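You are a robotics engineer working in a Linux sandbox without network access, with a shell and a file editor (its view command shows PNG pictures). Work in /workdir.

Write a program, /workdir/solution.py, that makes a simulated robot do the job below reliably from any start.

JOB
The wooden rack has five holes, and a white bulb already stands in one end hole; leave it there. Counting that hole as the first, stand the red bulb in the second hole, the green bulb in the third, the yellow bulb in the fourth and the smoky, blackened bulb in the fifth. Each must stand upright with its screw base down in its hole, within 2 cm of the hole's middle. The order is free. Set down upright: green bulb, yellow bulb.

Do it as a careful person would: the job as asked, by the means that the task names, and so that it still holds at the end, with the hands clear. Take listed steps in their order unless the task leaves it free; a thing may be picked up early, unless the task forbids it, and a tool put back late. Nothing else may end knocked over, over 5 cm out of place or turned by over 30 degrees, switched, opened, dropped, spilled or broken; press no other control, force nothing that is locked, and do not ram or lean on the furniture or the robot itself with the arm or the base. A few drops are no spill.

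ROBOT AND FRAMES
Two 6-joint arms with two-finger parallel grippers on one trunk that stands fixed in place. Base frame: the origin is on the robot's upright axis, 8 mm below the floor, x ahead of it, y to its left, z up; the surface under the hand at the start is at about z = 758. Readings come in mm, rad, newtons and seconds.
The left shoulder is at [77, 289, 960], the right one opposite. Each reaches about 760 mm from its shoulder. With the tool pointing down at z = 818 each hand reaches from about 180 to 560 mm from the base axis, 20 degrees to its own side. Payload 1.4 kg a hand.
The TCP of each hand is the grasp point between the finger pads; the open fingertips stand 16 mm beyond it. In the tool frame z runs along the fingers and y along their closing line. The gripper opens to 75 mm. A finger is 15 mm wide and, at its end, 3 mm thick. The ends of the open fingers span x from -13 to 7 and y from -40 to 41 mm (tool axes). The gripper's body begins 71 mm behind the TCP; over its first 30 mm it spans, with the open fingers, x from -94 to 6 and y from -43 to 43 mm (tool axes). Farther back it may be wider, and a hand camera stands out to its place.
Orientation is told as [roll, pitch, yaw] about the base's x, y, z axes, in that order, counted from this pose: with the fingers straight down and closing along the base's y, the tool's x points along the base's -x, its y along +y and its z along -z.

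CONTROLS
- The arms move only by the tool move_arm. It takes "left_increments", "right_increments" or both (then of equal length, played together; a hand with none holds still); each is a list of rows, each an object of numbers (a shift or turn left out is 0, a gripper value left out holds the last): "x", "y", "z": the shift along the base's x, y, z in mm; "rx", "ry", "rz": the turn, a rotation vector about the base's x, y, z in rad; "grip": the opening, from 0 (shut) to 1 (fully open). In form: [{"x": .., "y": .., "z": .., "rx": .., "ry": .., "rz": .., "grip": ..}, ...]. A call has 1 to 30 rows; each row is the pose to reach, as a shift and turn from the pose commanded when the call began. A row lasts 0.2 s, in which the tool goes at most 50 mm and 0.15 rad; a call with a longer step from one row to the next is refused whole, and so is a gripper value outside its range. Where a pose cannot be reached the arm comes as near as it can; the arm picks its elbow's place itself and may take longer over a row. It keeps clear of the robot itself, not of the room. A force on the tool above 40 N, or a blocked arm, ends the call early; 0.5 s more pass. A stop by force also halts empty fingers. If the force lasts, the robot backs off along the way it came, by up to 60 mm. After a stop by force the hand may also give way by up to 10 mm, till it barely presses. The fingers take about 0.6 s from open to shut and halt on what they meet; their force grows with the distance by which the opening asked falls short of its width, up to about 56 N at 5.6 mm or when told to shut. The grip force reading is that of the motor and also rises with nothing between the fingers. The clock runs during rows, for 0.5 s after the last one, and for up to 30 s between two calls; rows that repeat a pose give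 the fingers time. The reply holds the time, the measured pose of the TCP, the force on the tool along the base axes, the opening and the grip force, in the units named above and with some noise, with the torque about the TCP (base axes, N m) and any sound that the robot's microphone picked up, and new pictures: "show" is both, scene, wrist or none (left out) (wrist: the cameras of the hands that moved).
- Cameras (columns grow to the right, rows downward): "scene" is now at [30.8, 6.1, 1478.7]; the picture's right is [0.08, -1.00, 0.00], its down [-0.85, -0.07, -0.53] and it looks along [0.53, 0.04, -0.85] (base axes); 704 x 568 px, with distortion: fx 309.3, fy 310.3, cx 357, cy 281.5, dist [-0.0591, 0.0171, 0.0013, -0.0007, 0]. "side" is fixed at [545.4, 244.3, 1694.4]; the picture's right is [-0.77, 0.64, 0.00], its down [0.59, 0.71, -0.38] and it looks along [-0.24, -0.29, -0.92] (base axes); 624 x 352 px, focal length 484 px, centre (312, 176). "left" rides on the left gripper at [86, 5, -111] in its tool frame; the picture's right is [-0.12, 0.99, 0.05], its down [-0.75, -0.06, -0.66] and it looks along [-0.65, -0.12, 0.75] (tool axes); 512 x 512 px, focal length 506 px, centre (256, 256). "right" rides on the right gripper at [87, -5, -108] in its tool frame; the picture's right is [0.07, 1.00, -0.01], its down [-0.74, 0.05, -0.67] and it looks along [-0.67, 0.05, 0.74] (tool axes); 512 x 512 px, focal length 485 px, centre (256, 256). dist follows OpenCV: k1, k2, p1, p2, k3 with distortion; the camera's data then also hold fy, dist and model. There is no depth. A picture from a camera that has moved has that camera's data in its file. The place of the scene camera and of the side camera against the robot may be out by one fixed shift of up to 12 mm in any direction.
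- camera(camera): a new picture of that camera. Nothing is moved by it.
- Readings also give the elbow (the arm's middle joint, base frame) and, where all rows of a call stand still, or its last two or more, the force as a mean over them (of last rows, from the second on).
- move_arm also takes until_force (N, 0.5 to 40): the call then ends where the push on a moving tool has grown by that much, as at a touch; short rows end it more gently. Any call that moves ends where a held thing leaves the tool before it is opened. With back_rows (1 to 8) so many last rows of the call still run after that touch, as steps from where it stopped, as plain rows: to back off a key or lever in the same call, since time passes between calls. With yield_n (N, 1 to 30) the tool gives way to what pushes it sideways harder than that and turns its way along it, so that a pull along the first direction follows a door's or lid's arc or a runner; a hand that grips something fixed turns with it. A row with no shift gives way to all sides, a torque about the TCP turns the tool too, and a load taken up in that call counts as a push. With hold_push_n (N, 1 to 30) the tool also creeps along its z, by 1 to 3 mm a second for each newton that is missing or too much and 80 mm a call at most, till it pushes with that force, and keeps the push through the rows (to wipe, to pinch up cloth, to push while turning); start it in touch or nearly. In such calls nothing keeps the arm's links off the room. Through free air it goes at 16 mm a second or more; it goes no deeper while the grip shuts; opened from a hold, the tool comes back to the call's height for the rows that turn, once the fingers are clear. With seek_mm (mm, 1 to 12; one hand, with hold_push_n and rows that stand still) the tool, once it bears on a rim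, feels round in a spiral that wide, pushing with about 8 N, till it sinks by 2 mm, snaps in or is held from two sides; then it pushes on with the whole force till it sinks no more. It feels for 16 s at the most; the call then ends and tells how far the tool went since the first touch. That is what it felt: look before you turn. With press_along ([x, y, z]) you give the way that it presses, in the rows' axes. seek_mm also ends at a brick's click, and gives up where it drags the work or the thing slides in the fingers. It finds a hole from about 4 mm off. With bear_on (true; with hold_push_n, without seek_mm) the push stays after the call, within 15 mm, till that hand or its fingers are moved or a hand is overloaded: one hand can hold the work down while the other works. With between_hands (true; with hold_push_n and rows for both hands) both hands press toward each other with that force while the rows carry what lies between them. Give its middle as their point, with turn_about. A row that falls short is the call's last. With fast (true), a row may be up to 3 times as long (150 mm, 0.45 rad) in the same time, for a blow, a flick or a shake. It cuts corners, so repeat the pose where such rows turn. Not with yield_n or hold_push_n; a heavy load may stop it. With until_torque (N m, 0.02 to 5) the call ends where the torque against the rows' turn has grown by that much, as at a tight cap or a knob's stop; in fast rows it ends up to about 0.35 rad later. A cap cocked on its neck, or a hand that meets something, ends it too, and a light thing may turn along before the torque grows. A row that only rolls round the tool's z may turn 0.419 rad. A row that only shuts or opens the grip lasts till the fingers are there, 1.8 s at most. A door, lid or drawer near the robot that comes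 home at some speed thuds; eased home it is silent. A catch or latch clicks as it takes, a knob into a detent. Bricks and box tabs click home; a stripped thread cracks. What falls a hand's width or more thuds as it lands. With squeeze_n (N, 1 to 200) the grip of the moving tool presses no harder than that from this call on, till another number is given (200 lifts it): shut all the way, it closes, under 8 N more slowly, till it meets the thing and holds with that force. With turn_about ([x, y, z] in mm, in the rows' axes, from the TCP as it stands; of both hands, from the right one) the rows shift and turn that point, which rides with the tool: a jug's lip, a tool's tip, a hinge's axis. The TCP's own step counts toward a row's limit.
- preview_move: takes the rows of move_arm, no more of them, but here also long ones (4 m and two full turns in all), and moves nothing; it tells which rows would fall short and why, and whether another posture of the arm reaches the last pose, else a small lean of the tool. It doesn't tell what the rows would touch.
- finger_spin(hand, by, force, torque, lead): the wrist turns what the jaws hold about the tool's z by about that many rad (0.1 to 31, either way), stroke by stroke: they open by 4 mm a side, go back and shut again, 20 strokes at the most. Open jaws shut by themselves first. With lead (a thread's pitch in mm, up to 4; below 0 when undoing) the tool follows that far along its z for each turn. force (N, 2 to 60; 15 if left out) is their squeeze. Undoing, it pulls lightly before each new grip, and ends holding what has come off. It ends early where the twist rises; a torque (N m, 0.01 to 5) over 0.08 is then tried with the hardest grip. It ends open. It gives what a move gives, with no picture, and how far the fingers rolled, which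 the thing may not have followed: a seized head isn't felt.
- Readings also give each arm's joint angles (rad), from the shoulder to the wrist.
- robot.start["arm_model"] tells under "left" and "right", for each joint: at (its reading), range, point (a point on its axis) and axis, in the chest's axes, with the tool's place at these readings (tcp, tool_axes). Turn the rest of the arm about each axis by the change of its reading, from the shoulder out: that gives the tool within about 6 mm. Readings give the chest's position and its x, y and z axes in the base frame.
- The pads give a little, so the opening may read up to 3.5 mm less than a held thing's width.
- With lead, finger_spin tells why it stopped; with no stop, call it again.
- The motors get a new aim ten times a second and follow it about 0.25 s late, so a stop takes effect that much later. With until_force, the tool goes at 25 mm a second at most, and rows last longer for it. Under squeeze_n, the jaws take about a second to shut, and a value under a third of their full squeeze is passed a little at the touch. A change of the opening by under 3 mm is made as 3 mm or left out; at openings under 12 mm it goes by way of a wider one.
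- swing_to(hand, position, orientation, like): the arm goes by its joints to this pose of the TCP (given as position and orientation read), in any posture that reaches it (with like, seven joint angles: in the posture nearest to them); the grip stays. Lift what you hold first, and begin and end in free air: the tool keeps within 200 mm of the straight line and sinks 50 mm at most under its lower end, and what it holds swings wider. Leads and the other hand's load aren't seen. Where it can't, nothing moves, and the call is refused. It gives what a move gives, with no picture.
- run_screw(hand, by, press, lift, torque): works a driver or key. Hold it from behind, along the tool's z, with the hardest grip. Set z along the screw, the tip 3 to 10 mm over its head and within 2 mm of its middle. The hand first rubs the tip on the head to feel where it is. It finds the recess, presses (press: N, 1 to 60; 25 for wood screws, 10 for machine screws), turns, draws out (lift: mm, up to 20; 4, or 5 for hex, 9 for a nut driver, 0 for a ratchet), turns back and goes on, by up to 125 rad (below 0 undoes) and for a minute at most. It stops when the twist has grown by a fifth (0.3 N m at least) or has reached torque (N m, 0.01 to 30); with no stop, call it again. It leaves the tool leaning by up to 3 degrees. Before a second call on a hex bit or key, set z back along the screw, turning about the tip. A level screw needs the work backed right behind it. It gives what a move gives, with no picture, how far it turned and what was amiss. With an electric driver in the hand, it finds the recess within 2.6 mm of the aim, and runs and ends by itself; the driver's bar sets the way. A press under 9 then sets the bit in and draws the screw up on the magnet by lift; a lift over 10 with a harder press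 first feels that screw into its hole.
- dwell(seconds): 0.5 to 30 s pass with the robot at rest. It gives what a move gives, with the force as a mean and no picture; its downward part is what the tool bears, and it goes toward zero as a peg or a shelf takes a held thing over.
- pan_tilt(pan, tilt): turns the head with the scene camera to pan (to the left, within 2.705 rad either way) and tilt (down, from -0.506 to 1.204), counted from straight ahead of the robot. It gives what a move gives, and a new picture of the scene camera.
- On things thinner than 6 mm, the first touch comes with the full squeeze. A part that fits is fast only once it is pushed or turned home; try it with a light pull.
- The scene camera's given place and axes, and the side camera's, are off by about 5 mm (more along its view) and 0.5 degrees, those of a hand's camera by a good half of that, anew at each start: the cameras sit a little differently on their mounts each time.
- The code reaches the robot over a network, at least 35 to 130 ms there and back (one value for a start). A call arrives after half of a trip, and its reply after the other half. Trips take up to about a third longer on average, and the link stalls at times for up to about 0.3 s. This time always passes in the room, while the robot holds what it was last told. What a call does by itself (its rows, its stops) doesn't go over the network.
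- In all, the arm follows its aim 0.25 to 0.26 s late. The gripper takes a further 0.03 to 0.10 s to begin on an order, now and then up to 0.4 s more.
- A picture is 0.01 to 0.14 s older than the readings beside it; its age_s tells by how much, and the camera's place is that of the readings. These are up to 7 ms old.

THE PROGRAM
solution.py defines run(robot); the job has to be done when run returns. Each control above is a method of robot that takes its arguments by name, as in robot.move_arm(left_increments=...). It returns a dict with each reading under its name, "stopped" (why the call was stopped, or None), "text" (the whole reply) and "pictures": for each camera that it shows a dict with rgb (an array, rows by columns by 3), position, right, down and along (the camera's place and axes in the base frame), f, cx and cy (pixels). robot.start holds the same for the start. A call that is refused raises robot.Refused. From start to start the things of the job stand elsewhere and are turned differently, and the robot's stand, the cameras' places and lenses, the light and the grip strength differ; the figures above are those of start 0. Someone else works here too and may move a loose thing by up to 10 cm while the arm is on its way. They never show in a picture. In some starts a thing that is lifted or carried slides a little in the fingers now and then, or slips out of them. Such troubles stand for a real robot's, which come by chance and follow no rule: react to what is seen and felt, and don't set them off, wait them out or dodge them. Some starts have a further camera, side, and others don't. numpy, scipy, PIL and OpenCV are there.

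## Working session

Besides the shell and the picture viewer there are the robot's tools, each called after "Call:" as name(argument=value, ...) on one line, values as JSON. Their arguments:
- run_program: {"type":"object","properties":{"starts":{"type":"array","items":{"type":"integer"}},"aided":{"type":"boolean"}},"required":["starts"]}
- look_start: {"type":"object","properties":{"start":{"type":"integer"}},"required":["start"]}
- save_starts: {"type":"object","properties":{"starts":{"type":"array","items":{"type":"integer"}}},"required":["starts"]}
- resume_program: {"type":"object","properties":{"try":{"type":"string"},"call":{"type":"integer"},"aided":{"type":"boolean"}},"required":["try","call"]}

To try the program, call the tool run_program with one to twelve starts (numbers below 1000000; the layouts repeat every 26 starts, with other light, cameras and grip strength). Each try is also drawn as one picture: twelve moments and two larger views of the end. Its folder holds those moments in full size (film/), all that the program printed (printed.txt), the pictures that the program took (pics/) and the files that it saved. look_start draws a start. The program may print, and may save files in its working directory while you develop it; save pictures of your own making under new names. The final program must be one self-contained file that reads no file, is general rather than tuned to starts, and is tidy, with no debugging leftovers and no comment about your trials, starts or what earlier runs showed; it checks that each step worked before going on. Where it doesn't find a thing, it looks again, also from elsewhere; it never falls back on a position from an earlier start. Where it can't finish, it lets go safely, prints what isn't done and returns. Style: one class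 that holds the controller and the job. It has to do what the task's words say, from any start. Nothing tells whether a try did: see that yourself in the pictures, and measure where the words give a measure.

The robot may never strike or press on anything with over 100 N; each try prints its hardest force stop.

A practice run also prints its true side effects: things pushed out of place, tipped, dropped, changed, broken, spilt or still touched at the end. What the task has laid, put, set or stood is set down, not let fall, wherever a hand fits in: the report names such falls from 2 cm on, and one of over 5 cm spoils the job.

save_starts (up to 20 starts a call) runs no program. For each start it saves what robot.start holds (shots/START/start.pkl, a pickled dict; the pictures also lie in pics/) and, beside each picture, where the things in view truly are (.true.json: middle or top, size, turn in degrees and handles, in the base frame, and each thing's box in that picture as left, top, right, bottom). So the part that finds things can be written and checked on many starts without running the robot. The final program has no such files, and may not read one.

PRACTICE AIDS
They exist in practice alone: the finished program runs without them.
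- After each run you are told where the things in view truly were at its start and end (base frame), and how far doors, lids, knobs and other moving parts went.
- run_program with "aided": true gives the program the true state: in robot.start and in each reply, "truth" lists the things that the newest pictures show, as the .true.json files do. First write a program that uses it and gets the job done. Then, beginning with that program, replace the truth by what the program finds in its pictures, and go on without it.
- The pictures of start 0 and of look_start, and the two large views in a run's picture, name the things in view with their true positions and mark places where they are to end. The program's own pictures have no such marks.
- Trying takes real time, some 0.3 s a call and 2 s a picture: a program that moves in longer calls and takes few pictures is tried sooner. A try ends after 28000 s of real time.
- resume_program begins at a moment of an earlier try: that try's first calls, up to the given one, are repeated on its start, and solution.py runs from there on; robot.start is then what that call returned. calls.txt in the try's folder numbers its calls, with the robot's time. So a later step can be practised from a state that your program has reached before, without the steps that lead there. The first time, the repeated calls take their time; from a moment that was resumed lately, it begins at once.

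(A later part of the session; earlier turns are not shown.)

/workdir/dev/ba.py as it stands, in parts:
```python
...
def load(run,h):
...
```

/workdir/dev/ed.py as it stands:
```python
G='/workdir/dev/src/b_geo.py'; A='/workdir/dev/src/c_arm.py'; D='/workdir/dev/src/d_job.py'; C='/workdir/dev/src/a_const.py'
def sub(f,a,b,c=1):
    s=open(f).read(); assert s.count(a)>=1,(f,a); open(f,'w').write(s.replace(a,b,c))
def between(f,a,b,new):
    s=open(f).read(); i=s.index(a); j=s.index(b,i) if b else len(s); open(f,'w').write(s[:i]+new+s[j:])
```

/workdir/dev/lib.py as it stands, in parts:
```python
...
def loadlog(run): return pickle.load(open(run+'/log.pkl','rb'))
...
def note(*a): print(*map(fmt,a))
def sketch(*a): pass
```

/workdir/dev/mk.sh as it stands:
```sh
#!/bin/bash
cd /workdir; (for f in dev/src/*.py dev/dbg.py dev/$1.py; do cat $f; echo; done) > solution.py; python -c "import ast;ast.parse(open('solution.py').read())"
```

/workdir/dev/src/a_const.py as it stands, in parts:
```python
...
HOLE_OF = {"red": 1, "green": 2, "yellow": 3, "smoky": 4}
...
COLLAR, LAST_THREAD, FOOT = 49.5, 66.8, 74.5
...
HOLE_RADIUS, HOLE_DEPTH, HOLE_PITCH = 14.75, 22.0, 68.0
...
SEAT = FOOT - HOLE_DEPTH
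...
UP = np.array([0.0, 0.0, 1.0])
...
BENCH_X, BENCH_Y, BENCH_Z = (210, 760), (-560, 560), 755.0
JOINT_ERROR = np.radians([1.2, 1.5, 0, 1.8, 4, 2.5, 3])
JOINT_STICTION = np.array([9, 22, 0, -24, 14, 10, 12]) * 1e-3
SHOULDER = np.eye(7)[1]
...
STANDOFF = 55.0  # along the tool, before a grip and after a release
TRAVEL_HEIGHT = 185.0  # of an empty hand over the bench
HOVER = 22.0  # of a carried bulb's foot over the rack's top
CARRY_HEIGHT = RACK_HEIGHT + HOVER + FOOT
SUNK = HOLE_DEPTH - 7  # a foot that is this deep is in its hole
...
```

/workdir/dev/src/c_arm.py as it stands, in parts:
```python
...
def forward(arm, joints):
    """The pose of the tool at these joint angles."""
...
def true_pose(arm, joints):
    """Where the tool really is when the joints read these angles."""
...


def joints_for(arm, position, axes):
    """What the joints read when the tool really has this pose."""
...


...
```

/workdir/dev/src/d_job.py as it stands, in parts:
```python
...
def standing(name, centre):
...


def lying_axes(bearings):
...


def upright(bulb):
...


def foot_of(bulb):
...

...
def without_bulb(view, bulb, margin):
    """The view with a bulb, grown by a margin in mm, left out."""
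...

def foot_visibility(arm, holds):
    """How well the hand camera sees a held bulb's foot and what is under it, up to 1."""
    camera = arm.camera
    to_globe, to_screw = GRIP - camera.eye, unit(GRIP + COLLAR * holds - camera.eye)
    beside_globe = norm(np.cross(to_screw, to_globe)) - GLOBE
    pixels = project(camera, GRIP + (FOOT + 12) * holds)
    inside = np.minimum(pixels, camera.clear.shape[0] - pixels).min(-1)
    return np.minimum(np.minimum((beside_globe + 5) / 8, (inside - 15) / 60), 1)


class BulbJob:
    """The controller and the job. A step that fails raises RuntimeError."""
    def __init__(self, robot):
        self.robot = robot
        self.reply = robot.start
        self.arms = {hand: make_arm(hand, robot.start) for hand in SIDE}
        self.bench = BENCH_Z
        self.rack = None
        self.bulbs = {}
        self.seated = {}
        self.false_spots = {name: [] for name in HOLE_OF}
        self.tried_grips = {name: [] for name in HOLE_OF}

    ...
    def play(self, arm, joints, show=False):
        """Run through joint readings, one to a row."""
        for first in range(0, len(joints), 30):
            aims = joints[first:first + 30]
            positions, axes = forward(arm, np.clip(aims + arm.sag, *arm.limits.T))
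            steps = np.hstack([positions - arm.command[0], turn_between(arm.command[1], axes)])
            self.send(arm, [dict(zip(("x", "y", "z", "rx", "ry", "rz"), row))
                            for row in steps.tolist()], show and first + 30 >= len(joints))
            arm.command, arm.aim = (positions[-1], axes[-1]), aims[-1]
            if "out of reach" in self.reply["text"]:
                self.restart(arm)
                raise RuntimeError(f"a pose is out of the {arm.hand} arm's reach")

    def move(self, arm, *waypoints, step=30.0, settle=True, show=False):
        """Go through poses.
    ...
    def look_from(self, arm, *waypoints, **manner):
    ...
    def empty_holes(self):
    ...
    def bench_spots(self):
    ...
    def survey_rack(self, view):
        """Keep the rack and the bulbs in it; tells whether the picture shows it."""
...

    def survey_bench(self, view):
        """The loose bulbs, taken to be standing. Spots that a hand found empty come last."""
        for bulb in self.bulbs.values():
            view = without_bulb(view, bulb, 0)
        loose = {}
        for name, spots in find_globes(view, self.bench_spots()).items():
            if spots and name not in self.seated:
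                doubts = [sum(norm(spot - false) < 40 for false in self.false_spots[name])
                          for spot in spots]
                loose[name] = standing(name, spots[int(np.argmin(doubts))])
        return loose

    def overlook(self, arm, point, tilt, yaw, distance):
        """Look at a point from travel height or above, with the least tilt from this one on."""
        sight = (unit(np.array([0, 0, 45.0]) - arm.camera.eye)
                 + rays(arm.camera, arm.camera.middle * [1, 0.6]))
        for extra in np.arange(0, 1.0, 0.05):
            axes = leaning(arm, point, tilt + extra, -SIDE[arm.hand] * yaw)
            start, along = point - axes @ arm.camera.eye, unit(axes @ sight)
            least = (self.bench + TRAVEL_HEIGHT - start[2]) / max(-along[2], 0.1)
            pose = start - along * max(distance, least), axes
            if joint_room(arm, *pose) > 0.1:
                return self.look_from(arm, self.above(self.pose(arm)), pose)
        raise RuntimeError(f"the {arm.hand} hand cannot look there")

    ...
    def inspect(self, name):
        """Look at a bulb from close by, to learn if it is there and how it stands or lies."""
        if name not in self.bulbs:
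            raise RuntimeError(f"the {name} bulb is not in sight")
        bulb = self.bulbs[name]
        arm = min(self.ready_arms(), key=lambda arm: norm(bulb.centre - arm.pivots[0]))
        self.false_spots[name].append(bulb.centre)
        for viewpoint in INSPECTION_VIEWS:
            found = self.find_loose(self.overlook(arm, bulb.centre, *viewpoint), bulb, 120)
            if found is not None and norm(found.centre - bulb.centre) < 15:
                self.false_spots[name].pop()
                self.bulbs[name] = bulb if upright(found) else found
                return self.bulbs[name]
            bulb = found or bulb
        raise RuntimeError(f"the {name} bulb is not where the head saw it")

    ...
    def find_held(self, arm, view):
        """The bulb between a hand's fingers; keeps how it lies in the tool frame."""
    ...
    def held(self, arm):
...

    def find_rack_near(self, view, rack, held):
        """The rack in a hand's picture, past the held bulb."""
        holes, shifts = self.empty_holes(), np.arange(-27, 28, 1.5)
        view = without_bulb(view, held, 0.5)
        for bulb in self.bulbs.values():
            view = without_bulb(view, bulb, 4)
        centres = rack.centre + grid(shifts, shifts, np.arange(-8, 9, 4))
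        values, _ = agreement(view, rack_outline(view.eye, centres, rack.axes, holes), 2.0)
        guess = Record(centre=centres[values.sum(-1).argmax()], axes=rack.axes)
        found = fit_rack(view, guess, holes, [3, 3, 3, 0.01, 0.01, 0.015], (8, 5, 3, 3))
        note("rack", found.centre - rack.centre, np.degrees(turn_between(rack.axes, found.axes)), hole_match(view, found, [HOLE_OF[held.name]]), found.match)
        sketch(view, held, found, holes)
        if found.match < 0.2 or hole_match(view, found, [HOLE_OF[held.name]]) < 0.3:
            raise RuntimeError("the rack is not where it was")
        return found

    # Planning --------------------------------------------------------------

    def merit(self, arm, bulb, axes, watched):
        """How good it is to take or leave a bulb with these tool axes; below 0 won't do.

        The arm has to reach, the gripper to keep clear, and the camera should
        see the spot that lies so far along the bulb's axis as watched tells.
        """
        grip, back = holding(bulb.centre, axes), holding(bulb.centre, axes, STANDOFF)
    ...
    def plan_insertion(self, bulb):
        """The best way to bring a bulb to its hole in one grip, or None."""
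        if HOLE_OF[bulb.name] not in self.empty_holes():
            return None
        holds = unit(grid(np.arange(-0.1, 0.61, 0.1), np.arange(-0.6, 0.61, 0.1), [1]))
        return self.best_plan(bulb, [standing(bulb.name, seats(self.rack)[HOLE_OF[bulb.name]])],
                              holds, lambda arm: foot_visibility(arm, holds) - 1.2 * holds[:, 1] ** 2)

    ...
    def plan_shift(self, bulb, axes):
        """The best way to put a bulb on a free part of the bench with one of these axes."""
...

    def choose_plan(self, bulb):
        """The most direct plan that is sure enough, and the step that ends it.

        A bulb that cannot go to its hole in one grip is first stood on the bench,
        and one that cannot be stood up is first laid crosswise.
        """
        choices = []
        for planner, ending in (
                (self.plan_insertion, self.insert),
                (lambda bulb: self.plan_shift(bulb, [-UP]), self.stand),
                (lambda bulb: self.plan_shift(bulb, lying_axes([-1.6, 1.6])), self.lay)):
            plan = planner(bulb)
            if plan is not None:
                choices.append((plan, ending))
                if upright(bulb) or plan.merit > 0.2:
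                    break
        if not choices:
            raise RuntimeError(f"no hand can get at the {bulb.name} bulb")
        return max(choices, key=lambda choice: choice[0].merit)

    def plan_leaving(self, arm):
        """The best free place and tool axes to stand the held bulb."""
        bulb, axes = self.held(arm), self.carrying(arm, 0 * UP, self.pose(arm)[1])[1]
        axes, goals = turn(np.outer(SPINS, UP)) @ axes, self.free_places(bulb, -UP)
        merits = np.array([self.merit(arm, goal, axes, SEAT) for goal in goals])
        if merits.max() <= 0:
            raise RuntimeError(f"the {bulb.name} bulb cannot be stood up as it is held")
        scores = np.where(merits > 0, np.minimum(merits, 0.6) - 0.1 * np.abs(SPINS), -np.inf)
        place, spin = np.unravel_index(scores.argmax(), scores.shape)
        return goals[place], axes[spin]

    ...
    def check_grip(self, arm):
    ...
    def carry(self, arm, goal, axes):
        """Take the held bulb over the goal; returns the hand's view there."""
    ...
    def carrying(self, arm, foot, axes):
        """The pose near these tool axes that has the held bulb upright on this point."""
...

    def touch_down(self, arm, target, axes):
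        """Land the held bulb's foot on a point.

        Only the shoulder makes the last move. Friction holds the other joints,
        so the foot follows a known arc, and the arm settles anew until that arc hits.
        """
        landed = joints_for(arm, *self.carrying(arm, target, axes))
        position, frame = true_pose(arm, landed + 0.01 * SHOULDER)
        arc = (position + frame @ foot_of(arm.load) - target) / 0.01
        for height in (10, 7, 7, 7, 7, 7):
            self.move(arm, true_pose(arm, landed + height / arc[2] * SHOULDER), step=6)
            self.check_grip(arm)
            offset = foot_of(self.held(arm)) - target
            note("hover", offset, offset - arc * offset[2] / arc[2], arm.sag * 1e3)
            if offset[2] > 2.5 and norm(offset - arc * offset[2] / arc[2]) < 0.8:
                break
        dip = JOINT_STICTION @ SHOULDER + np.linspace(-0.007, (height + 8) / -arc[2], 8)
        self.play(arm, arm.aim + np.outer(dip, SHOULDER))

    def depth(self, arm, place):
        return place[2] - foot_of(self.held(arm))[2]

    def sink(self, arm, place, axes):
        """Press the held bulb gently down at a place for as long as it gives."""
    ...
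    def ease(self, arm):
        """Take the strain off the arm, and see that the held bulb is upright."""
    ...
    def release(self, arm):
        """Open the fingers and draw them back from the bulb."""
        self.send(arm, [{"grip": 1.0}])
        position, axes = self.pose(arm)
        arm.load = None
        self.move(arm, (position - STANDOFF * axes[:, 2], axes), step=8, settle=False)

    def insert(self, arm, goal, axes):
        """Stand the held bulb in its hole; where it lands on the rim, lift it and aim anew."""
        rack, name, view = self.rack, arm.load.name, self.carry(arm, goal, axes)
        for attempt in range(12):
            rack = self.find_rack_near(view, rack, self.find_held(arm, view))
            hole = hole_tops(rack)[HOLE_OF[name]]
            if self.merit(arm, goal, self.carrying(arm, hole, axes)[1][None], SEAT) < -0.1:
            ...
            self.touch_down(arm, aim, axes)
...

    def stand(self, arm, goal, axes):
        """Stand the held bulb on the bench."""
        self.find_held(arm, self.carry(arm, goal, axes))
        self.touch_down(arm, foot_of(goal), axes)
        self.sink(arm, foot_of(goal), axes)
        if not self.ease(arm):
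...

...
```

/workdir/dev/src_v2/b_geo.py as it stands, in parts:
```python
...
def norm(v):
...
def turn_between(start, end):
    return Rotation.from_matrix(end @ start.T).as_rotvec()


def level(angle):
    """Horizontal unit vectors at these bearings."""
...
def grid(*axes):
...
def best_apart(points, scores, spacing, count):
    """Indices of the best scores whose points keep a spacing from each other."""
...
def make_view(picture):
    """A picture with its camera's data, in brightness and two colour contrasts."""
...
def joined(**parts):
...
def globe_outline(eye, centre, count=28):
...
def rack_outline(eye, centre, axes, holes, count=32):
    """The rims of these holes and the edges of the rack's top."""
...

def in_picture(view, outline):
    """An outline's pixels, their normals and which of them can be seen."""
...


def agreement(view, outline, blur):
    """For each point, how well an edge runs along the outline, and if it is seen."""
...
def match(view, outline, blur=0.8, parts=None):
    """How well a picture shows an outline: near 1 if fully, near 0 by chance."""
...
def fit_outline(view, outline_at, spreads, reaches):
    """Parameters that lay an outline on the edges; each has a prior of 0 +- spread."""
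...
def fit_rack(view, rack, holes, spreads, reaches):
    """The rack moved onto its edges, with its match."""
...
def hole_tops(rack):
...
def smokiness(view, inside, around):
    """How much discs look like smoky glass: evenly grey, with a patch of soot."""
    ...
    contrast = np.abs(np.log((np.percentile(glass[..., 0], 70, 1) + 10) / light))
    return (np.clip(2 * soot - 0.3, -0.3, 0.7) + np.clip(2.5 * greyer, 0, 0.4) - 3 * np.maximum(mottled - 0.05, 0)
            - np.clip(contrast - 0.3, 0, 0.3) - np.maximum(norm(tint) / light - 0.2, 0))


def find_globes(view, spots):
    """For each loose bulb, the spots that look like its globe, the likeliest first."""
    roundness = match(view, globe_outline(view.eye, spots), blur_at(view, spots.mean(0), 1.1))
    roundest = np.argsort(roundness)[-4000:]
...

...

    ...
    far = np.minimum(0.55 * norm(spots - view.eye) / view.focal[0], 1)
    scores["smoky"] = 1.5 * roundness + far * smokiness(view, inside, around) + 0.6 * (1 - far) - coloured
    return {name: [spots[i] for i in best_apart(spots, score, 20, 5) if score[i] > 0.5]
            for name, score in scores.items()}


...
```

View /workdir/dev/m0.png

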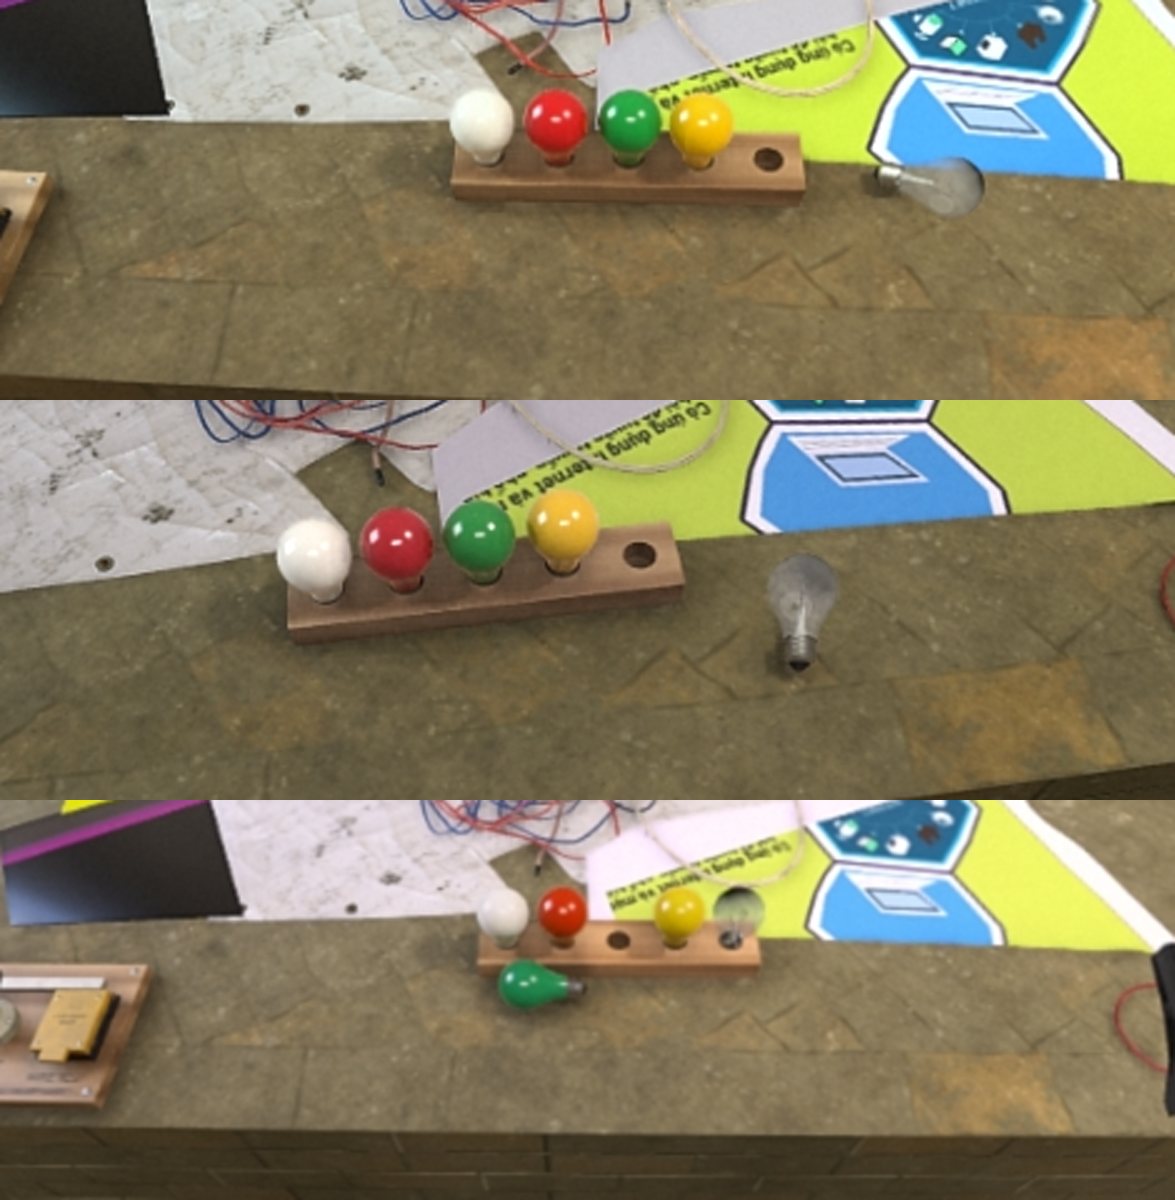

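```bash
cd /workdir/dev; cat > /tmp/e5.py <<'EOF'
import sys; sys.path.insert(0,'/workdir/dev')
from ed import *
sub(C,'''HOVER = 22.0  # of a carried bulb's foot over the rack's top
''','''HOVER, LOW_HOVER = 22.0, 9.0  # of a carried bulb's foot over the rack's top
''')
sub(G,'''Rotation.from_matrix(end @ start.T)''','''Rotation.from_matrix(end @ np.swapaxes(start, -1, -2))''')
sub(G,'''def in_picture(view''','''def rim_outline(centre):
    angle = np.linspace(0, 2 * np.pi, 64, endpoint=False)
    return joined(hole=(centre[..., None, :] + HOLE_RADIUS * level(angle),
                        level(angle + np.pi / 2), True))


def in_picture(view''')
sub(G,'''def find_globes(view, spots):
    """For each loose bulb, the spots that look like its globe, the likeliest first."""
''','''def globe_scores(view, spots):
    """The roundest of these spots, and for each loose bulb how much they look like its globe."""
''')
sub(G,'''    scores["smoky"] = 1.5 * roundness + far * smokiness(view, inside, around) + 0.6 * (1 - far) - coloured
''','''    scores["smoky"] = (1.5 * roundness + far * smokiness(view, inside, around)
                       + 0.6 * (1 - far) - coloured)
    return spots, scores


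def find_globes(view, spots):
    """For each loose bulb, the spots that look like its globe, the likeliest first."""
    spots, scores = globe_scores(view, spots)
''')
sub(G,'''    return (np.clip(2 * soot - 0.3, -0.3, 0.7) + np.clip(2.5 * greyer, 0, 0.4) - 3 * np.maximum(mottled - 0.05, 0)
            - np.clip(contrast - 0.3, 0, 0.3) - np.maximum(norm(tint) / light - 0.2, 0))''','''    return (np.clip(2 * soot - 0.3, -0.3, 0.7) + np.clip(2.5 * greyer, 0, 0.4)
            - 3 * np.maximum(mottled - 0.05, 0) - np.clip(contrast - 0.3, 0, 0.3)
            - np.maximum(norm(tint) / light - 0.2, 0))''')
sub(D,'''def foot_visibility(''','''def in_short_steps(arm, joints):
    """Joint readings within the limits, with more put in where a row would be too long."""
    joints = np.vstack([arm.aim, np.clip(joints + arm.sag, *arm.limits.T) - arm.sag])
    positions, axes = forward(arm, joints)
    sizes = np.maximum(norm(np.diff(positions, axis=0)) / 40,
                       norm(turn_between(axes[:-1], axes[1:])) / 0.12)
    return np.vstack([np.linspace(start, end, int(size) + 2)[1:]
                      for start, end, size in zip(joints, joints[1:], sizes)])


def foot_arc(arm, joints):
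    """How a held bulb's foot moves for each rad of the shoulder alone."""
    positions, axes = true_pose(arm, joints + np.outer([0, 0.01], SHOULDER))
    before, after = positions + axes @ foot_of(arm.load)
    return (after - before) / 0.01


def foot_visibility(''')
sub(D,'''        """Run through joint readings, one to a row."""
''','''        """Run through joint readings."""
        joints = in_short_steps(arm, joints)
''')
sub(D,'''forward(arm, np.clip(aims + arm.sag, *arm.limits.T))''','''forward(arm, aims + arm.sag)''')
between(D,'''    def find_rack_near(''','''    # Planning''','''    def find_rack_near(self, view, rack, held):
        """The rack in a hand's picture, placed by the rim of the held bulb's hole, or None."""
        holes, shifts = self.empty_holes(), np.arange(-27, 28, 1.5)
        view = without_bulb(view, held, 0.5)
        for bulb in self.bulbs.values():
            view = without_bulb(view, bulb, 4)
        centres = rack.centre + grid(shifts, shifts, np.arange(-8, 9, 4))
        values, _ = agreement(view, rack_outline(view.eye, centres, rack.axes, holes), 2.0)
        guess = Record(centre=centres[values.sum(-1).argmax()], axes=rack.axes)
        found = fit_rack(view, guess, holes, [3, 3, 3, 0.01, 0.01, 0.015], (8, 5, 3, 3))
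        hole = hole_tops(found)[HOLE_OF[held.name]]
        shift = fit_outline(view, lambda x: rim_outline(hole + x), [5, 5, 5], (4, 3, 2, 2))
        found.centre += shift
        note("rack", hole + shift - hole_tops(rack)[HOLE_OF[held.name]], shift, in_picture(view, rim_outline(hole + shift))[2].mean(), match(view, rim_outline(hole + shift)), found.match)
        sketch(view, held, found, holes)
        seen = found.match > 0.2 and match(view, rim_outline(hole + shift)) > 0.4
        return found if seen else None

''')
between(D,'''    def choose_plan(''','''    def plan_leaving(''','''    def choose_plan(self, bulb):
        """A plan for a bulb, and the step that ends it.

        A bulb that lies, or cannot go to its hole in one grip, is first stood on
        the bench; one that is hard to stand up is first laid crosswise.
        """
        if upright(bulb) and HOLE_OF[bulb.name] in self.empty_holes():
            plan = self.plan_insertion(bulb)
            if plan:
                return plan, self.insert
        plan = self.plan_shift(bulb, [-UP])
        if not plan or plan.merit < 0.2:
            crosswise = self.plan_shift(bulb, lying_axes([-np.pi / 2, np.pi / 2]))
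            if crosswise and (not plan or crosswise.merit > 1.5 * plan.merit):
                return crosswise, self.lay
        if not plan:
            raise RuntimeError(f"no hand can get at the {bulb.name} bulb")
        return plan, self.stand

''')
sub(D,'''        if HOLE_OF[bulb.name] not in self.empty_holes():
            return None
''','')
between(D,'''    def touch_down(''','''    def depth(''','''    def hover(self, arm, target, axes):
        """Hold the bulb's foot just over a point, on the shoulder's arc; returns the view."""
        landed = joints_for(arm, *self.carrying(arm, target, axes))
        raised = landed + LOW_HOVER / foot_arc(arm, landed)[2] * SHOULDER
        view = self.look_from(arm, true_pose(arm, raised), step=6)
        self.check_grip(arm)
        return view

    def on_course(self, arm, target):
        offset, arc = foot_of(self.held(arm)) - target, foot_arc(arm, arm.aim)
        note("hover", offset, offset - arc * offset[2] / arc[2], arm.sag * 1e3)
        return offset[2] > 2.5 and norm(offset - arc * offset[2] / arc[2]) < 0.9

    def touch_down(self, arm, target):
        """Land the foot by the shoulder alone; friction holds the other joints still."""
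        position, axes = true_pose(arm, arm.aim)
        height = (position + axes @ foot_of(arm.load) - target)[2]
        dip = np.linspace(-0.007, (height + 8) / -foot_arc(arm, arm.aim)[2], 8)
        self.play(arm, arm.aim + np.outer(JOINT_STICTION @ SHOULDER + dip, SHOULDER))

''')
between(D,'''    def insert(''','''    def stand(''','''    def aim_at_hole(self, arm, rack, aside, axes):
        """Settle over the hole anew until the foot will hit it; returns the rack as last seen."""
        index = HOLE_OF[arm.load.name]
        for _ in range(7):
            view = self.hover(arm, hole_tops(rack)[index] + aside, axes)
            rack = self.find_rack_near(view, rack, self.find_held(arm, view)) or rack
            if self.on_course(arm, hole_tops(rack)[index] + aside):
                break
        return rack

    def insert(self, arm, goal, axes):
        """Stand the held bulb in its hole; where it lands on the rim, lift it and aim anew."""
        rack, view = self.rack, self.carry(arm, goal, axes)
        for attempt in range(10):
            rack = self.find_rack_near(view, rack, self.find_held(arm, view))
            if rack is None:
                raise RuntimeError("the rack is not where it was")
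            if self.merit(arm, goal, self.carrying(arm, 0 * UP, axes)[1][None], SEAT) < -0.1:
                raise RuntimeError(f"the {goal.name} bulb has turned in the fingers")
            aside = np.sqrt(max(attempt - 1, 0)) * level(2.4 * attempt)
            rack = self.aim_at_hole(arm, rack, aside, axes)
            hole = hole_tops(rack)[HOLE_OF[goal.name]]
            self.touch_down(arm, hole + aside)
            note("PECK", goal.name, attempt, foot_of(self.held(arm)) - hole)
            if self.depth(arm, hole) > 0:
                self.sink(arm, hole + aside, axes)
            if self.depth(arm, hole) > SUNK and self.ease(arm) and self.depth(arm, hole) > SUNK:
                note("SEATED", foot_of(self.held(arm)) - hole)
                self.release(arm)
                return
            raised = np.r_[foot_of(self.held(arm))[:2], hole[2] + 15]
            view = self.look_from(arm, self.carrying(arm, raised, axes),
                                  self.carrying(arm, hole + HOVER * UP, axes), step=6)
            self.check_grip(arm)
        raise RuntimeError(f"the {goal.name} bulb does not go into its hole")

''')
sub(D,'''        self.touch_down(arm, foot_of(goal), axes)
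''','''        self.hover(arm, foot_of(goal), axes)
        self.touch_down(arm, foot_of(goal))
''')
between(D,'''    def survey_bench(''','''    def overlook(''','''    def survey_bench(self, view):
        """The loose bulbs, taken to be standing. Places searched in vain count for less."""
        for bulb in self.bulbs.values():
            view = without_bulb(view, bulb, 0)
        spots, scores = globe_scores(view, self.bench_spots())
        loose = {}
        for name, score in scores.items():
            if score.max() > 0.5 and name not in self.seated:
                doubts = sum(norm(spots - place) < 80 for place in self.searched[name])
                loose[name] = standing(name, spots[np.argmax(score * 0.5 ** doubts)])
        return loose

''')
sub(D,'self.false_spots','self.searched',9)
EOF
python /tmp/e5.py; cd ..; cat > /tmp/t3.py <<'EOF'
import sys; sys.path.insert(0,'dev')
from lib import *
import lib; lib.note=lambda *a:None
for run in ('016_start1','015_start4'):
    L=loadlog('runs/'+run); r=[x[2] for x in L if x[0]=='pan_tilt'][-1]; J=BulbJob(Record(start=L[0][2]))
    v=make_view(r['pictures']['scene']); J.survey_rack(v)
    for b in J.bulbs.values(): v=without_bulb(v,b,0)
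    sp,sc=globe_scores(v,J.bench_spots()); s=sc['smoky']; rd=match(v,globe_outline(v.eye,sp),.8)
    print(run,[t['centre'] for t in r['truth'] if t['name']=='blackened bulb'])
    for i in best_apart(sp,s,80,12): print(sp[i],'%.2f %.2f'%(s[i],rd[i]))
    print('round',[(sp[i][:2].tolist(),round(float(rd[i]),2),round(float(s[i]),2)) for i in best_apart(sp,rd,40,6)])
EOF
python /tmp/t3.py; cat dev/t_smoky.py dev/t_head.py
```

```text
016_start1 [[551.0, -317.0, 769.0]]
[729.  -29.  816.7] 0.54 0.14
[ 711.  -320.   816.7] 0.51 0.14
[540.  163.  816.7] 0.41 0.20
[651.   91.  816.7] 0.39 0.18
[678.  253.  816.7] 0.39 0.19
[ 543.  -137.   816.7] 0.26 0.34
[630.  508.  816.7] 0.23 0.14
[ 744.  -245.   816.7] 0.18 0.16
[ 678.  -440.   816.7] 0.17 0.19
[ 510.  -323.   816.7] 0.17 0.20
[729.  346.  816.7] 0.14 0.14
[ 705.  -137.   816.7] 0.13 0.22
round [([573.0, -299.0], 0.39, -0.11), ([543.0, -137.0], 0.34, 0.26), ([510.0, -314.0], 0.33, 0.08), ([705.0, -344.0], 0.33, -0.26), ([603.0, -89.0], 0.32, -1.35), ([660.0, -224.0], 0.27, 0.02)]
015_start4 [[492.0, -209.0, 778.0]]
[747.  550.  845.9] 0.72 0.23
[ 468.  -194.   845.9] 0.68 0.37
[ 699.  -200.   845.9] 0.65 0.16
[576.  358.  845.9] 0.64 0.24
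[717.  130.  845.9] 0.59 0.23
[720.  214.  845.9] 0.58 0.14
[510.  -50.  845.9] 0.45 0.14
[747.   43.  845.9] 0.38 0.18
[498.  553.  845.9] 0.36 0.23
[453.  247.  845.9] 0.29 0.17
[591.  175.  845.9] 0.28 0.15
[612.  457.  845.9] 0.23 0.17
round [([468.0, -194.0], 0.37, 0.68), ([567.0, -203.0], 0.35, -0.2), ([501.0, -50.0], 0.35, 0.39), ([366.0, -560.0], 0.31, -0.24), ([708.0, -221.0], 0.31, -0.13), ([492.0, 22.0], 0.3, -0.28)]
from lib import *
import lib
SP=grid(np.arange(*BENCH_X, 3.0), np.arange(*BENCH_Y, 3.0), [FOOT])
for run in sorted(glob.glob('runs/00[279]_*')):
    log=loadlog(run); r=[x[2] for x in log if x[0]=='pan_tilt'][0]; T={t['name']:t for t in r['truth']}
    v=make_view(r['pictures']['scene']); c=np.array(T[TN['smoky']]['centre'])+[0,0,22.5]; find_globes(v,SP+(c[2]-FOOT)*UP)
    print(run[-8:],*[fmt((int(norm(x[0]-c)),*map(float,x[1:]))) for x in lib.SC])
from lib import *
SP=grid(np.arange(*BENCH_X, 3.0), np.arange(*BENCH_Y, 3.0), [FOOT])
for run in sorted(glob.glob('runs/00[279]_*')):
    log=loadlog(run); r=[x[2] for x in log if x[0]=='pan_tilt'][0]; T={t['name']:t for t in r['truth']}
    t0=time.time(); v=make_view(r['pictures']['scene']); G=find_globes(v,SP+BENCH_Z*UP); t1=time.time(); rack=find_rack(v,BENCH_Z,G,30); t2=time.time(); tr=truerack(T)
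    if rack is None: print(run,'none'); continue
    b=rack.centre[2]-30; G=find_globes(without_bulb(v,standing('w',hole_tops(rack)[0]+SEAT*UP),0),SP+b*UP); off=rack.centre-tr.centre
    print(run,'%.1f %.1f'%(t1-t0,t2-t1),off,np.degrees(turn_between(tr.axes,rack.axes))[2:],'%.2f'%rack.match,*[fmt((len(g),g[0]-T[TN[n]]['centre']-[0,0,22.5]-off)) if g else 'NONE' for n,g in G.items()],fmt([match(v,globe_outline(v.eye,g)) for g in G['smoky']]))
```

```bash
cd /workdir/dev; cat > /tmp/e6.py <<'EOF'
import sys; sys.path.insert(0,'/workdir/dev')
from ed import *
sub(D,'''        self.searched = {name''','''        self.last_held = {}
        self.searched = {name''')
sub(D,'''                doubts = sum(norm(spots - place) < 80 for place in self.searched[name])
                loose[name] = standing(name, spots[np.argmax(score * 0.5 ** doubts)])
        return loose
''','''                score = score * 0.5 ** self.times_searched(name, spots, 60)
                loose[name] = standing(name, spots[score.argmax()])
        return loose

    def times_searched(self, name, spots, radius):
        return sum(norm(spots - place) < radius for place in self.searched[name])

    def expect(self, name):
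        """Where to look for a bulb: in turn where the head saw it, and round where it was."""
        if name in self.bulbs and len(self.searched[name]) % 2 == 0:
            return self.bulbs[name]
        spots = grid(np.arange(*SEARCH_X, 20), np.arange(*SEARCH_Y, 20), [self.bench + FOOT])
        costs = (norm(spots - self.last_held.get(name, self.rack.centre))
                 + 1000 * self.times_searched(name, spots, 160))
        return standing(name, spots[costs.argmin()])
''')
sub(C,'''JOINT_ERROR =''','''SEARCH_X, SEARCH_Y = (300, 600), (-420, 421)  # by a hand
JOINT_ERROR =''')
sub(D,'''        if name not in self.bulbs:
            raise RuntimeError(f"the {name} bulb is not in sight")
        bulb = self.bulbs[name]
''','''        bulb = self.expect(name)
''')
sub(D,'self.searched[name].pop()','self.searched[name].clear()')
sub(D,'bulb is not where the head saw it','bulb is not where it was looked for')
sub(D,'''        arm.load = None
        self.move(arm, (position - STANDOFF''','''        self.last_held[arm.load.name], arm.load = position, None
        self.move(arm, (position - STANDOFF''')
EOF
python /tmp/e6.py; ./mk.sh x5
```

```text
(no output)
```

Call:
run_program(starts=[2,4,9,11,12,53], aided=true)

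```text
start 2: the program ran to its end; ended at 356 s after 99 calls; force stops 0; side effects: none; picture: runs/017_start2/film.png
truly, at the start (base frame, mm): red bulb middle [345.0, 265.0, 801.0], turned -98.0 degrees; wooden bulb rack middle [512.0, 49.0, 764.0], turned -83.0 degrees; green bulb middle [388.0, 148.0, 801.0], turned -178.0 degrees; yellow bulb middle [410.0, -5.0, 801.0], turned -84.0 degrees; blackened bulb middle [452.0, -259.0, 801.0], turned 110.0 degrees; empty hole of the bulb rack top [527.0, -86.0, 757.0], turned -83.0 degrees; white bulb middle [496.0, 184.0, 809.0], turned 167.0 degrees
truly, at the end (base frame, mm): red bulb middle [503.0, 117.0, 809.0], turned -113.0 degrees; wooden bulb rack middle [512.0, 49.0, 764.0], turned -83.0 degrees; green bulb middle [512.0, 49.0, 809.0], turned -178.0 degrees; yellow bulb middle [518.0, -19.0, 809.0], turned -92.0 degrees; blackened bulb middle [526.0, -87.0, 809.0], turned 132.0 degrees; empty hole of the bulb rack top [527.0, -86.0, 757.0], turned -83.0 degrees; white bulb middle [496.0, 184.0, 809.0], turned 167.0 degrees; test clamp lid middle [344.0, 682.0, 786.0], turned to -0.0 degrees (shut 0.0, open 100.0); black lamp holder middle [437.0, -692.0, 769.0], turned -5.0 degrees; red holder tail middle [499.0, -599.0, 755.0]
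truly, parts that move: test clamp lid turns from 0 (shut) to 100 (open) degrees: -0 at the start, -0 to -0 on the way, -0 at the end
All bulbs stand in their holes.

start 4: the program ran to its end; ended at 331 s after 92 calls; force stops 0; side effects: none; picture: runs/017_start4/film.png
truly, at the start (base frame, mm): red bulb middle [354.0, 276.0, 807.0], turned 12.0 degrees; wooden bulb rack middle [533.0, 61.0, 770.0], turned -83.0 degrees; green bulb middle [416.0, 95.0, 807.0], turned -84.0 degrees; yellow bulb middle [416.0, -64.0, 807.0], turned -84.0 degrees; blackened bulb middle [432.0, -251.0, 807.0], turned -90.0 degrees; empty hole of the bulb rack top [550.0, -74.0, 763.0], turned -83.0 degrees; white bulb middle [517.0, 196.0, 815.0], turned -92.0 degrees; taped-off cord end middle [663.0, 169.0, 759.0], turned 77.0 degrees
truly, at the end (base frame, mm): red bulb middle [523.0, 130.0, 815.0], turned -6.0 degrees; wooden bulb rack middle [533.0, 62.0, 770.0], turned -82.0 degrees; green bulb middle [531.0, 63.0, 815.0], turned -76.0 degrees; yellow bulb middle [543.0, -5.0, 815.0], turned -82.0 degrees; blackened bulb middle [552.0, -73.0, 815.0], turned -74.0 degrees; empty hole of the bulb rack top [551.0, -72.0, 763.0], turned -82.0 degrees; white bulb middle [512.0, 197.0, 815.0], turned -90.0 degrees; test clamp lid middle [329.0, 671.0, 791.0], turned to -0.0 degrees (shut 0.0, open 100.0); red holder tail middle [515.0, -606.0, 760.0]; black lamp holder middle [455.0, -701.0, 774.0], turned -4.0 degrees
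truly, parts that move: test clamp lid turns from 0 (shut) to 100 (open) degrees: -0 at the start, -0 to -0 on the way, -0 at the end
All bulbs stand in their holes.

start 9: the program ran to its end; ended at 318 s after 88 calls; force stops 0; side effects: none; picture: runs/017_start9/film.png
truly, at the start (base frame, mm): red bulb middle [414.0, 247.0, 801.0], turned 173.0 degrees; wooden bulb rack middle [549.0, 36.0, 764.0], turned -96.0 degrees; green bulb middle [404.0, 162.0, 801.0], turned -78.0 degrees; yellow bulb middle [445.0, 13.0, 801.0], turned -10.0 degrees; blackened bulb middle [355.0, -177.0, 801.0], turned -90.0 degrees; empty hole of the bulb rack top [535.0, -99.0, 757.0], turned -96.0 degrees; white bulb middle [563.0, 171.0, 809.0], turned -25.0 degrees
truly, at the end (base frame, mm): red bulb middle [557.0, 104.0, 809.0], turned 167.0 degrees; wooden bulb rack middle [551.0, 36.0, 764.0], turned -95.0 degrees; green bulb middle [551.0, 37.0, 809.0], turned -85.0 degrees; yellow bulb middle [545.0, -32.0, 809.0], turned -15.0 degrees; blackened bulb middle [540.0, -100.0, 809.0], turned -90.0 degrees; empty hole of the bulb rack top [539.0, -99.0, 757.0], turned -95.0 degrees; white bulb middle [561.0, 172.0, 809.0], turned -23.0 degrees; red holder tail middle [381.0, -610.0, 754.0]; black lamp holder middle [302.0, -689.0, 768.0], turned -17.0 degrees; test clamp lid middle [487.0, 676.0, 786.0], turned to -0.0 degrees (shut 0.0, open 100.0); red wire end middle [404.0, -726.0, 751.0], turned -114.0 degrees
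truly, parts that move: test clamp lid turns from 0 (shut) to 100 (open) degrees: -0 at the start, -0 to -0 on the way, -0 at the end
All bulbs stand in their holes.

start 11: the program ran to its end; ended at 327 s after 92 calls; force stops 0; side effects: none; picture: runs/017_start11/film.png
truly, at the start (base frame, mm): red bulb middle [474.0, 232.0, 807.0], turned 3.0 degrees; wooden bulb rack middle [535.0, -53.0, 771.0], turned -94.0 degrees; green bulb middle [374.0, 63.0, 807.0], turned 4.0 degrees; yellow bulb middle [311.0, -183.0, 807.0], turned 89.0 degrees; blackened bulb middle [408.0, -192.0, 807.0], turned 173.0 degrees; empty hole of the bulb rack top [525.0, -188.0, 764.0], turned -94.0 degrees; white bulb middle [545.0, 83.0, 816.0], turned -3.0 degrees; test clamp lid middle [452.0, 585.0, 792.0], turned to -0.0 degrees (shut 0.0, open 100.0)
truly, at the end (base frame, mm): red bulb middle [542.0, 15.0, 816.0], turned -11.0 degrees; wooden bulb rack middle [538.0, -52.0, 771.0], turned -93.0 degrees; green bulb middle [539.0, -52.0, 816.0], turned -18.0 degrees; yellow bulb middle [534.0, -120.0, 816.0], turned 89.0 degrees; blackened bulb middle [530.0, -188.0, 816.0], turned 173.0 degrees; empty hole of the bulb rack top [531.0, -188.0, 764.0], turned -93.0 degrees; white bulb middle [542.0, 84.0, 816.0], turned 0.0 degrees; test clamp lid middle [452.0, 585.0, 792.0], turned to -0.0 degrees (shut 0.0, open 100.0); red holder tail middle [388.0, -704.0, 761.0]; black lamp holder middle [311.0, -785.0, 775.0], turned -15.0 degrees
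truly, parts that move: test clamp lid turns from 0 (shut) to 100 (open) degrees: -0 at the start, -0 to -0 on the way, -0 at the end
All bulbs stand in their holes.

start 12: the program ran to its end; ended at 322 s after 90 calls; force stops 0; side effects: none; picture: runs/017_start12/film.png
truly, at the start (base frame, mm): red bulb middle [493.0, 345.0, 802.0], turned 82.0 degrees; wooden bulb rack middle [542.0, 12.0, 765.0], turned -94.0 degrees; green bulb middle [334.0, 77.0, 802.0], turned 157.0 degrees; yellow bulb middle [409.0, -40.0, 802.0], turned -94.0 degrees; blackened bulb middle [382.0, -122.0, 802.0], turned 81.0 degrees; empty hole of the bulb rack top [534.0, -124.0, 758.0], turned -94.0 degrees; white bulb middle [550.0, 147.0, 810.0], turned 7.0 degrees; test clamp lid middle [452.0, 648.0, 787.0], turned to -0.0 degrees (shut 0.0, open 100.0)
truly, at the end (base frame, mm): red bulb middle [545.0, 80.0, 810.0], turned 51.0 degrees; wooden bulb rack middle [542.0, 12.0, 765.0], turned -93.0 degrees; green bulb middle [542.0, 12.0, 810.0], turned 166.0 degrees; yellow bulb middle [540.0, -57.0, 810.0], turned -78.0 degrees; blackened bulb middle [536.0, -122.0, 810.0], turned 69.0 degrees; empty hole of the bulb rack top [534.0, -124.0, 758.0], turned -93.0 degrees; white bulb middle [549.0, 147.0, 810.0], turned 8.0 degrees; red holder tail middle [402.0, -641.0, 756.0]; black lamp holder middle [326.0, -723.0, 769.0], turned -14.0 degrees; test clamp lid middle [452.0, 648.0, 787.0], turned to -0.0 degrees (shut 0.0, open 100.0)
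truly, parts that move: test clamp lid turns from 0 (shut) to 100 (open) degrees: -0 at the start, -0 to -0 on the way, -0 at the end
All bulbs stand in their holes.

start 53: the program ran to its end; ended at 330 s after 93 calls; force stops 0; side effects: none; picture: runs/017_start53/film.png
truly, at the start (base frame, mm): red bulb middle [467.0, 163.0, 797.0], turned -163.0 degrees; wooden bulb rack middle [575.0, -28.0, 761.0], turned -93.0 degrees; green bulb middle [432.0, 81.0, 797.0], turned -90.0 degrees; yellow bulb middle [442.0, -82.0, 797.0], turned -93.0 degrees; blackened bulb middle [502.0, -252.0, 797.0], turned -170.0 degrees; empty hole of the bulb rack top [568.0, -164.0, 754.0], turned -93.0 degrees; white bulb middle [581.0, 108.0, 806.0], turned 170.0 degrees; test clamp lid middle [478.0, 607.0, 782.0], turned to -0.0 degrees (shut 0.0, open 100.0)
truly, at the end (base frame, mm): red bulb middle [574.0, 40.0, 806.0], turned -148.0 degrees; wooden bulb rack middle [573.0, -28.0, 761.0], turned -92.0 degrees; green bulb middle [571.0, -30.0, 806.0], turned -92.0 degrees; yellow bulb middle [569.0, -98.0, 806.0], turned -94.0 degrees; blackened bulb middle [566.0, -165.0, 806.0], turned -163.0 degrees; empty hole of the bulb rack top [567.0, -164.0, 754.0], turned -92.0 degrees; white bulb middle [576.0, 108.0, 806.0], turned 170.0 degrees; test clamp lid middle [478.0, 607.0, 782.0], turned to -0.0 degrees (shut 0.0, open 100.0); red holder tail middle [442.0, -683.0, 751.0]; black lamp holder middle [367.0, -766.0, 765.0], turned -14.0 degrees
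truly, parts that move: test clamp lid turns from 0 (shut) to 100 (open) degrees: -0 at the start, -0 to -0 on the way, -0 at the end
All bulbs stand in their holes.
```

```bash
cd /workdir; python dev/stat.py 017; python dev/t_z.py 017; grep -h " rack \[" runs/017_*/notes.txt | awk '{print $(NF-2),$(NF-1),$NF}' | sort -n | head -5; python dev/t_tr.py runs/017_start2 right green 42 52; sed -n '/plan green/,/SEATED/p' runs/017_start2/notes.txt | tail -22| cut -c1-120
```

```text
017_start11 grip [4. 4. 4.] held 0.37 loose 0.49 0.36 rack 12 0.42 0.92 carry 16.33 cal 7.8 [-20. -20. -21. -20.] rgys
017_start12 grip [2. 1. 3.] held 0.4 loose 0.47 0.33 rack 3 0.41 0.84 carry 15.28 cal 3.3 [-21. -21. -23. -20.] rgys
017_start2 grip [1. 2. 2.] held 0.43 loose 0.46 0.32 rack 5 0.5 0.91 carry 12.87 cal 4.3 [-21. -21. -21. -21.] rgys
017_start4 grip [1. 2. 2.] held 0.43 loose 0.52 0.31 rack 3 0.52 0.86 carry 15.11 cal 3.8 [-21. -21. -21. -20.] rgys
017_start53 grip [1. 2. 2.] held 0.37 loose 0.44 0.36 rack 5 0.59 0.9 carry 17.79 cal 4.3 [-23. -20. -19. -20.] rgys
017_start9 grip [0. 1. 1.] held 0.42 loose 0.43 0.33 rack 2 0.37 0.98 carry 13.35 cal 3.6 [-22. -22. -20. -21.] rgys
017_start11  r  -0.2 (-10.5)  g   2.2 ( -9.5)  y   0.8 (-11.7)  s   0.9 ( -9.8)
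017_start12  r   0.0 (-11.4)  g   0.2 (-11.1)  y  -0.9 (-11.0)  s   0.3 (-10.7)
017_start2  r   0.2 (-12.0)  g   0.2 (-11.9)  y   0.2 ( -9.8)  s   0.0 ( -8.7)
017_start4  r   1.2 (-10.4)  g   1.3 (-10.2)  y   0.4 (-11.0)  s   0.5 ( -9.7)
017_start53  r  -0.1 (-12.7)  g   0.0 (-11.0)  y   1.0 ( -9.6)  s   0.5 ( -9.8)
017_start9  r   0.2 ( -7.9)  g   0.5 (-10.5)  y  -0.1 (-11.0)  s   0.5 ( -9.9)
red 0.2 0.5
green 0.7 0.8
yellow 0.2 0.6
smoky 0.5 0.3
0.34 0.94 0.41
0.52 1.00 0.37
0.53 0.86 0.57
0.53 0.91 0.56
0.53 0.92 0.52
42 [ 0.95  0.85  1.09  0.63  1.44 -0.23] [386.0, 147.0, 847.0] 1 [-7.1 16.4 30.2] [512.0, 49.0, 764.0] -83.0 
43 [ 0.62  0.97  0.84  0.8   1.29 -0.51] [517.0, 49.0, 860.0] 2 [-1.7 10.9 26.7] [512.0, 49.0, 764.0] -83.0 rack [-3.1  3.   1.9] [-0.3 
44 [ 0.63  1.07  0.72  0.88  1.31 -0.51] [509.0, 51.0, 836.0] 3 [ 3.3 10.2 26.6] [512.0, 49.0, 764.0] -83.0 rack [ 4.3 -2.4  0.8] [-0.5  | hover [-4.   1.8  2.9] [-4.7
45 [ 0.62  1.09  0.64  0.93  1.3  -0.52] [512.0, 54.0, 847.0] 2 [ 7.9  6.6 27.6] [512.0, 49.0, 764.0] -83.0 rack [ 4.8 -2.3 -0.4] [-0.2  | hover [ 0.5  5.1 15. ] [-3.1
46 [ 0.62  1.15  0.55  0.98  1.3  -0.52] [510.0, 53.0, 838.0] 3 [12.8  5.  27.8] [512.0, 49.0, 764.0] -83.0 rack [ 4.8 -2.5  0.5] [-0.2  | hover [-3.4  3.4  6. ] [-4.8
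47 [ 0.61  1.14  0.56  0.96  1.29 -0.53] [514.0, 52.0, 838.0] 2 [13.   3.5 27.7] [512.0, 49.0, 764.0] -83.0 rack [ 0.3 -0.2 -0.9] [-0.1  | hover [0.9 2.3 6.7] [-0.7  1
48 [ 0.61  1.15  0.55  0.97  1.3  -0.53] [514.0, 52.0, 838.0] 2 [13.6  3.2 28. ] [512.0, 49.0, 764.0] -83.0 rack [ 0.6  0.  -0.1] [-0.1  | hover [1.4 1.4 7.2] [-0.3  0
49 [ 0.61  1.2   0.51  0.99  1.3  -0.53] [512.0, 50.0, 820.0] 4 [16.   3.1 26.5] [512.0, 49.0, 764.0] -83.0 PECK green 0 [  0.2  -1.8 -1
50 [ 0.61  1.18  0.59  0.92  1.3  -0.53] [513.0, 50.0, 810.0] 4 [12.7  5.  26.7] [512.0, 49.0, 764.0] -83.0 depth [ -2.2   0.1 -21.8]
51 [ 0.61  1.17  0.63  0.89  1.29 -0.53] [515.0, 51.0, 810.0] 3 [10.4  5.6 25.6] [512.0, 49.0, 764.0] -83.0 depth [ -2.4   2.6 -23. ]
52 [ 0.61  1.17  0.62  0.9   1.29 -0.53] [514.0, 51.0, 810.0] 3 [11.5  5.5 27.2] [512.0, 49.0, 764.0] -83.0 SEATED [ -2.    3.8 -21.2]
#43 held [-4.7 -0.2 -6.5] [26.3 -1.3 50.9] lean [2.9 3.1] 0.57
#43 rack [-3.1  3.   1.9] [-0.3 -1.2  1.6] 1.00 0.98 0.77
#44 held [-4.6 -0.2 -6.6] [26.1 -1.4 51. ] lean [0.3 0.2] 0.58
#44 rack [ 4.3 -2.4  0.8] [-0.5 -1.1  1.5] 0.53 0.97 0.61
#44 hover [-4.   1.8  2.9] [-4.7  1.3  0. ] [-0.2 -2.7  0.  -8.1 -0.3 -0.8  0.4]
#45 held [-4.6 -0.2 -6.5] [25.6 -1.6 51.2] lean [1.7 1.3] 0.55
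#45 rack [ 4.8 -2.3 -0.4] [-0.2 -0.8  1.1] 0.80 0.95 0.66
#45 hover [ 0.5  5.1 15. ] [-3.1  2.4  0. ] [ 0.5 -0.3  0.  -2.8 -2.7 -1.6  0.1]
#46 held [-4.7 -0.2 -6.5] [26.2 -1.4 50.9] lean [ 0.1 -0.1] 0.58
#46 rack [ 4.8 -2.5  0.5] [-0.2 -0.7  0.9] 0.61 0.95 0.51
#46 hover [-3.4  3.4  6. ] [-4.8  2.4  0. ] [ 0.3 -3.2  0.  -1.6 -2.6 -1.7  1.2]
#47 held [-4.6 -0.2 -6.5] [26.1 -1.4 51. ] lean [0.5 0.8] 0.56
#47 rack [ 0.3 -0.2 -0.9] [-0.1 -0.3  0.4] 0.62 0.96 0.51
#47 hover [0.9 2.3 6.7] [-0.7  1.1  0. ] [ 0.6 -5.9  0.  -2.5 -1.5  0.8  1.1]
#48 held [-4.6 -0.2 -6.5] [26.  -1.5 51. ] lean [0.9 0.4] 0.57
#48 rack [ 0.6  0.  -0.1] [-0.1 -0.2  0.2] 0.61 0.97 0.50
#48 hover [1.4 1.4 7.2] [-0.3  0.2  0. ] [-0.2 -4.6  0.  -8.7  2.8 -1.2  0.9]
#49 PECK green 0 [  0.2  -1.8 -11.9]
#50 depth [ -2.2   0.1 -21.8]
#51 depth [ -2.4   2.6 -23. ]
#52 held [-4.7 -0.2 -6.7] [25.2 -1.4 51.5] lean [-0.2  1.2] 0.45
#52 SEATED [ -2.    3.8 -21.2]
```

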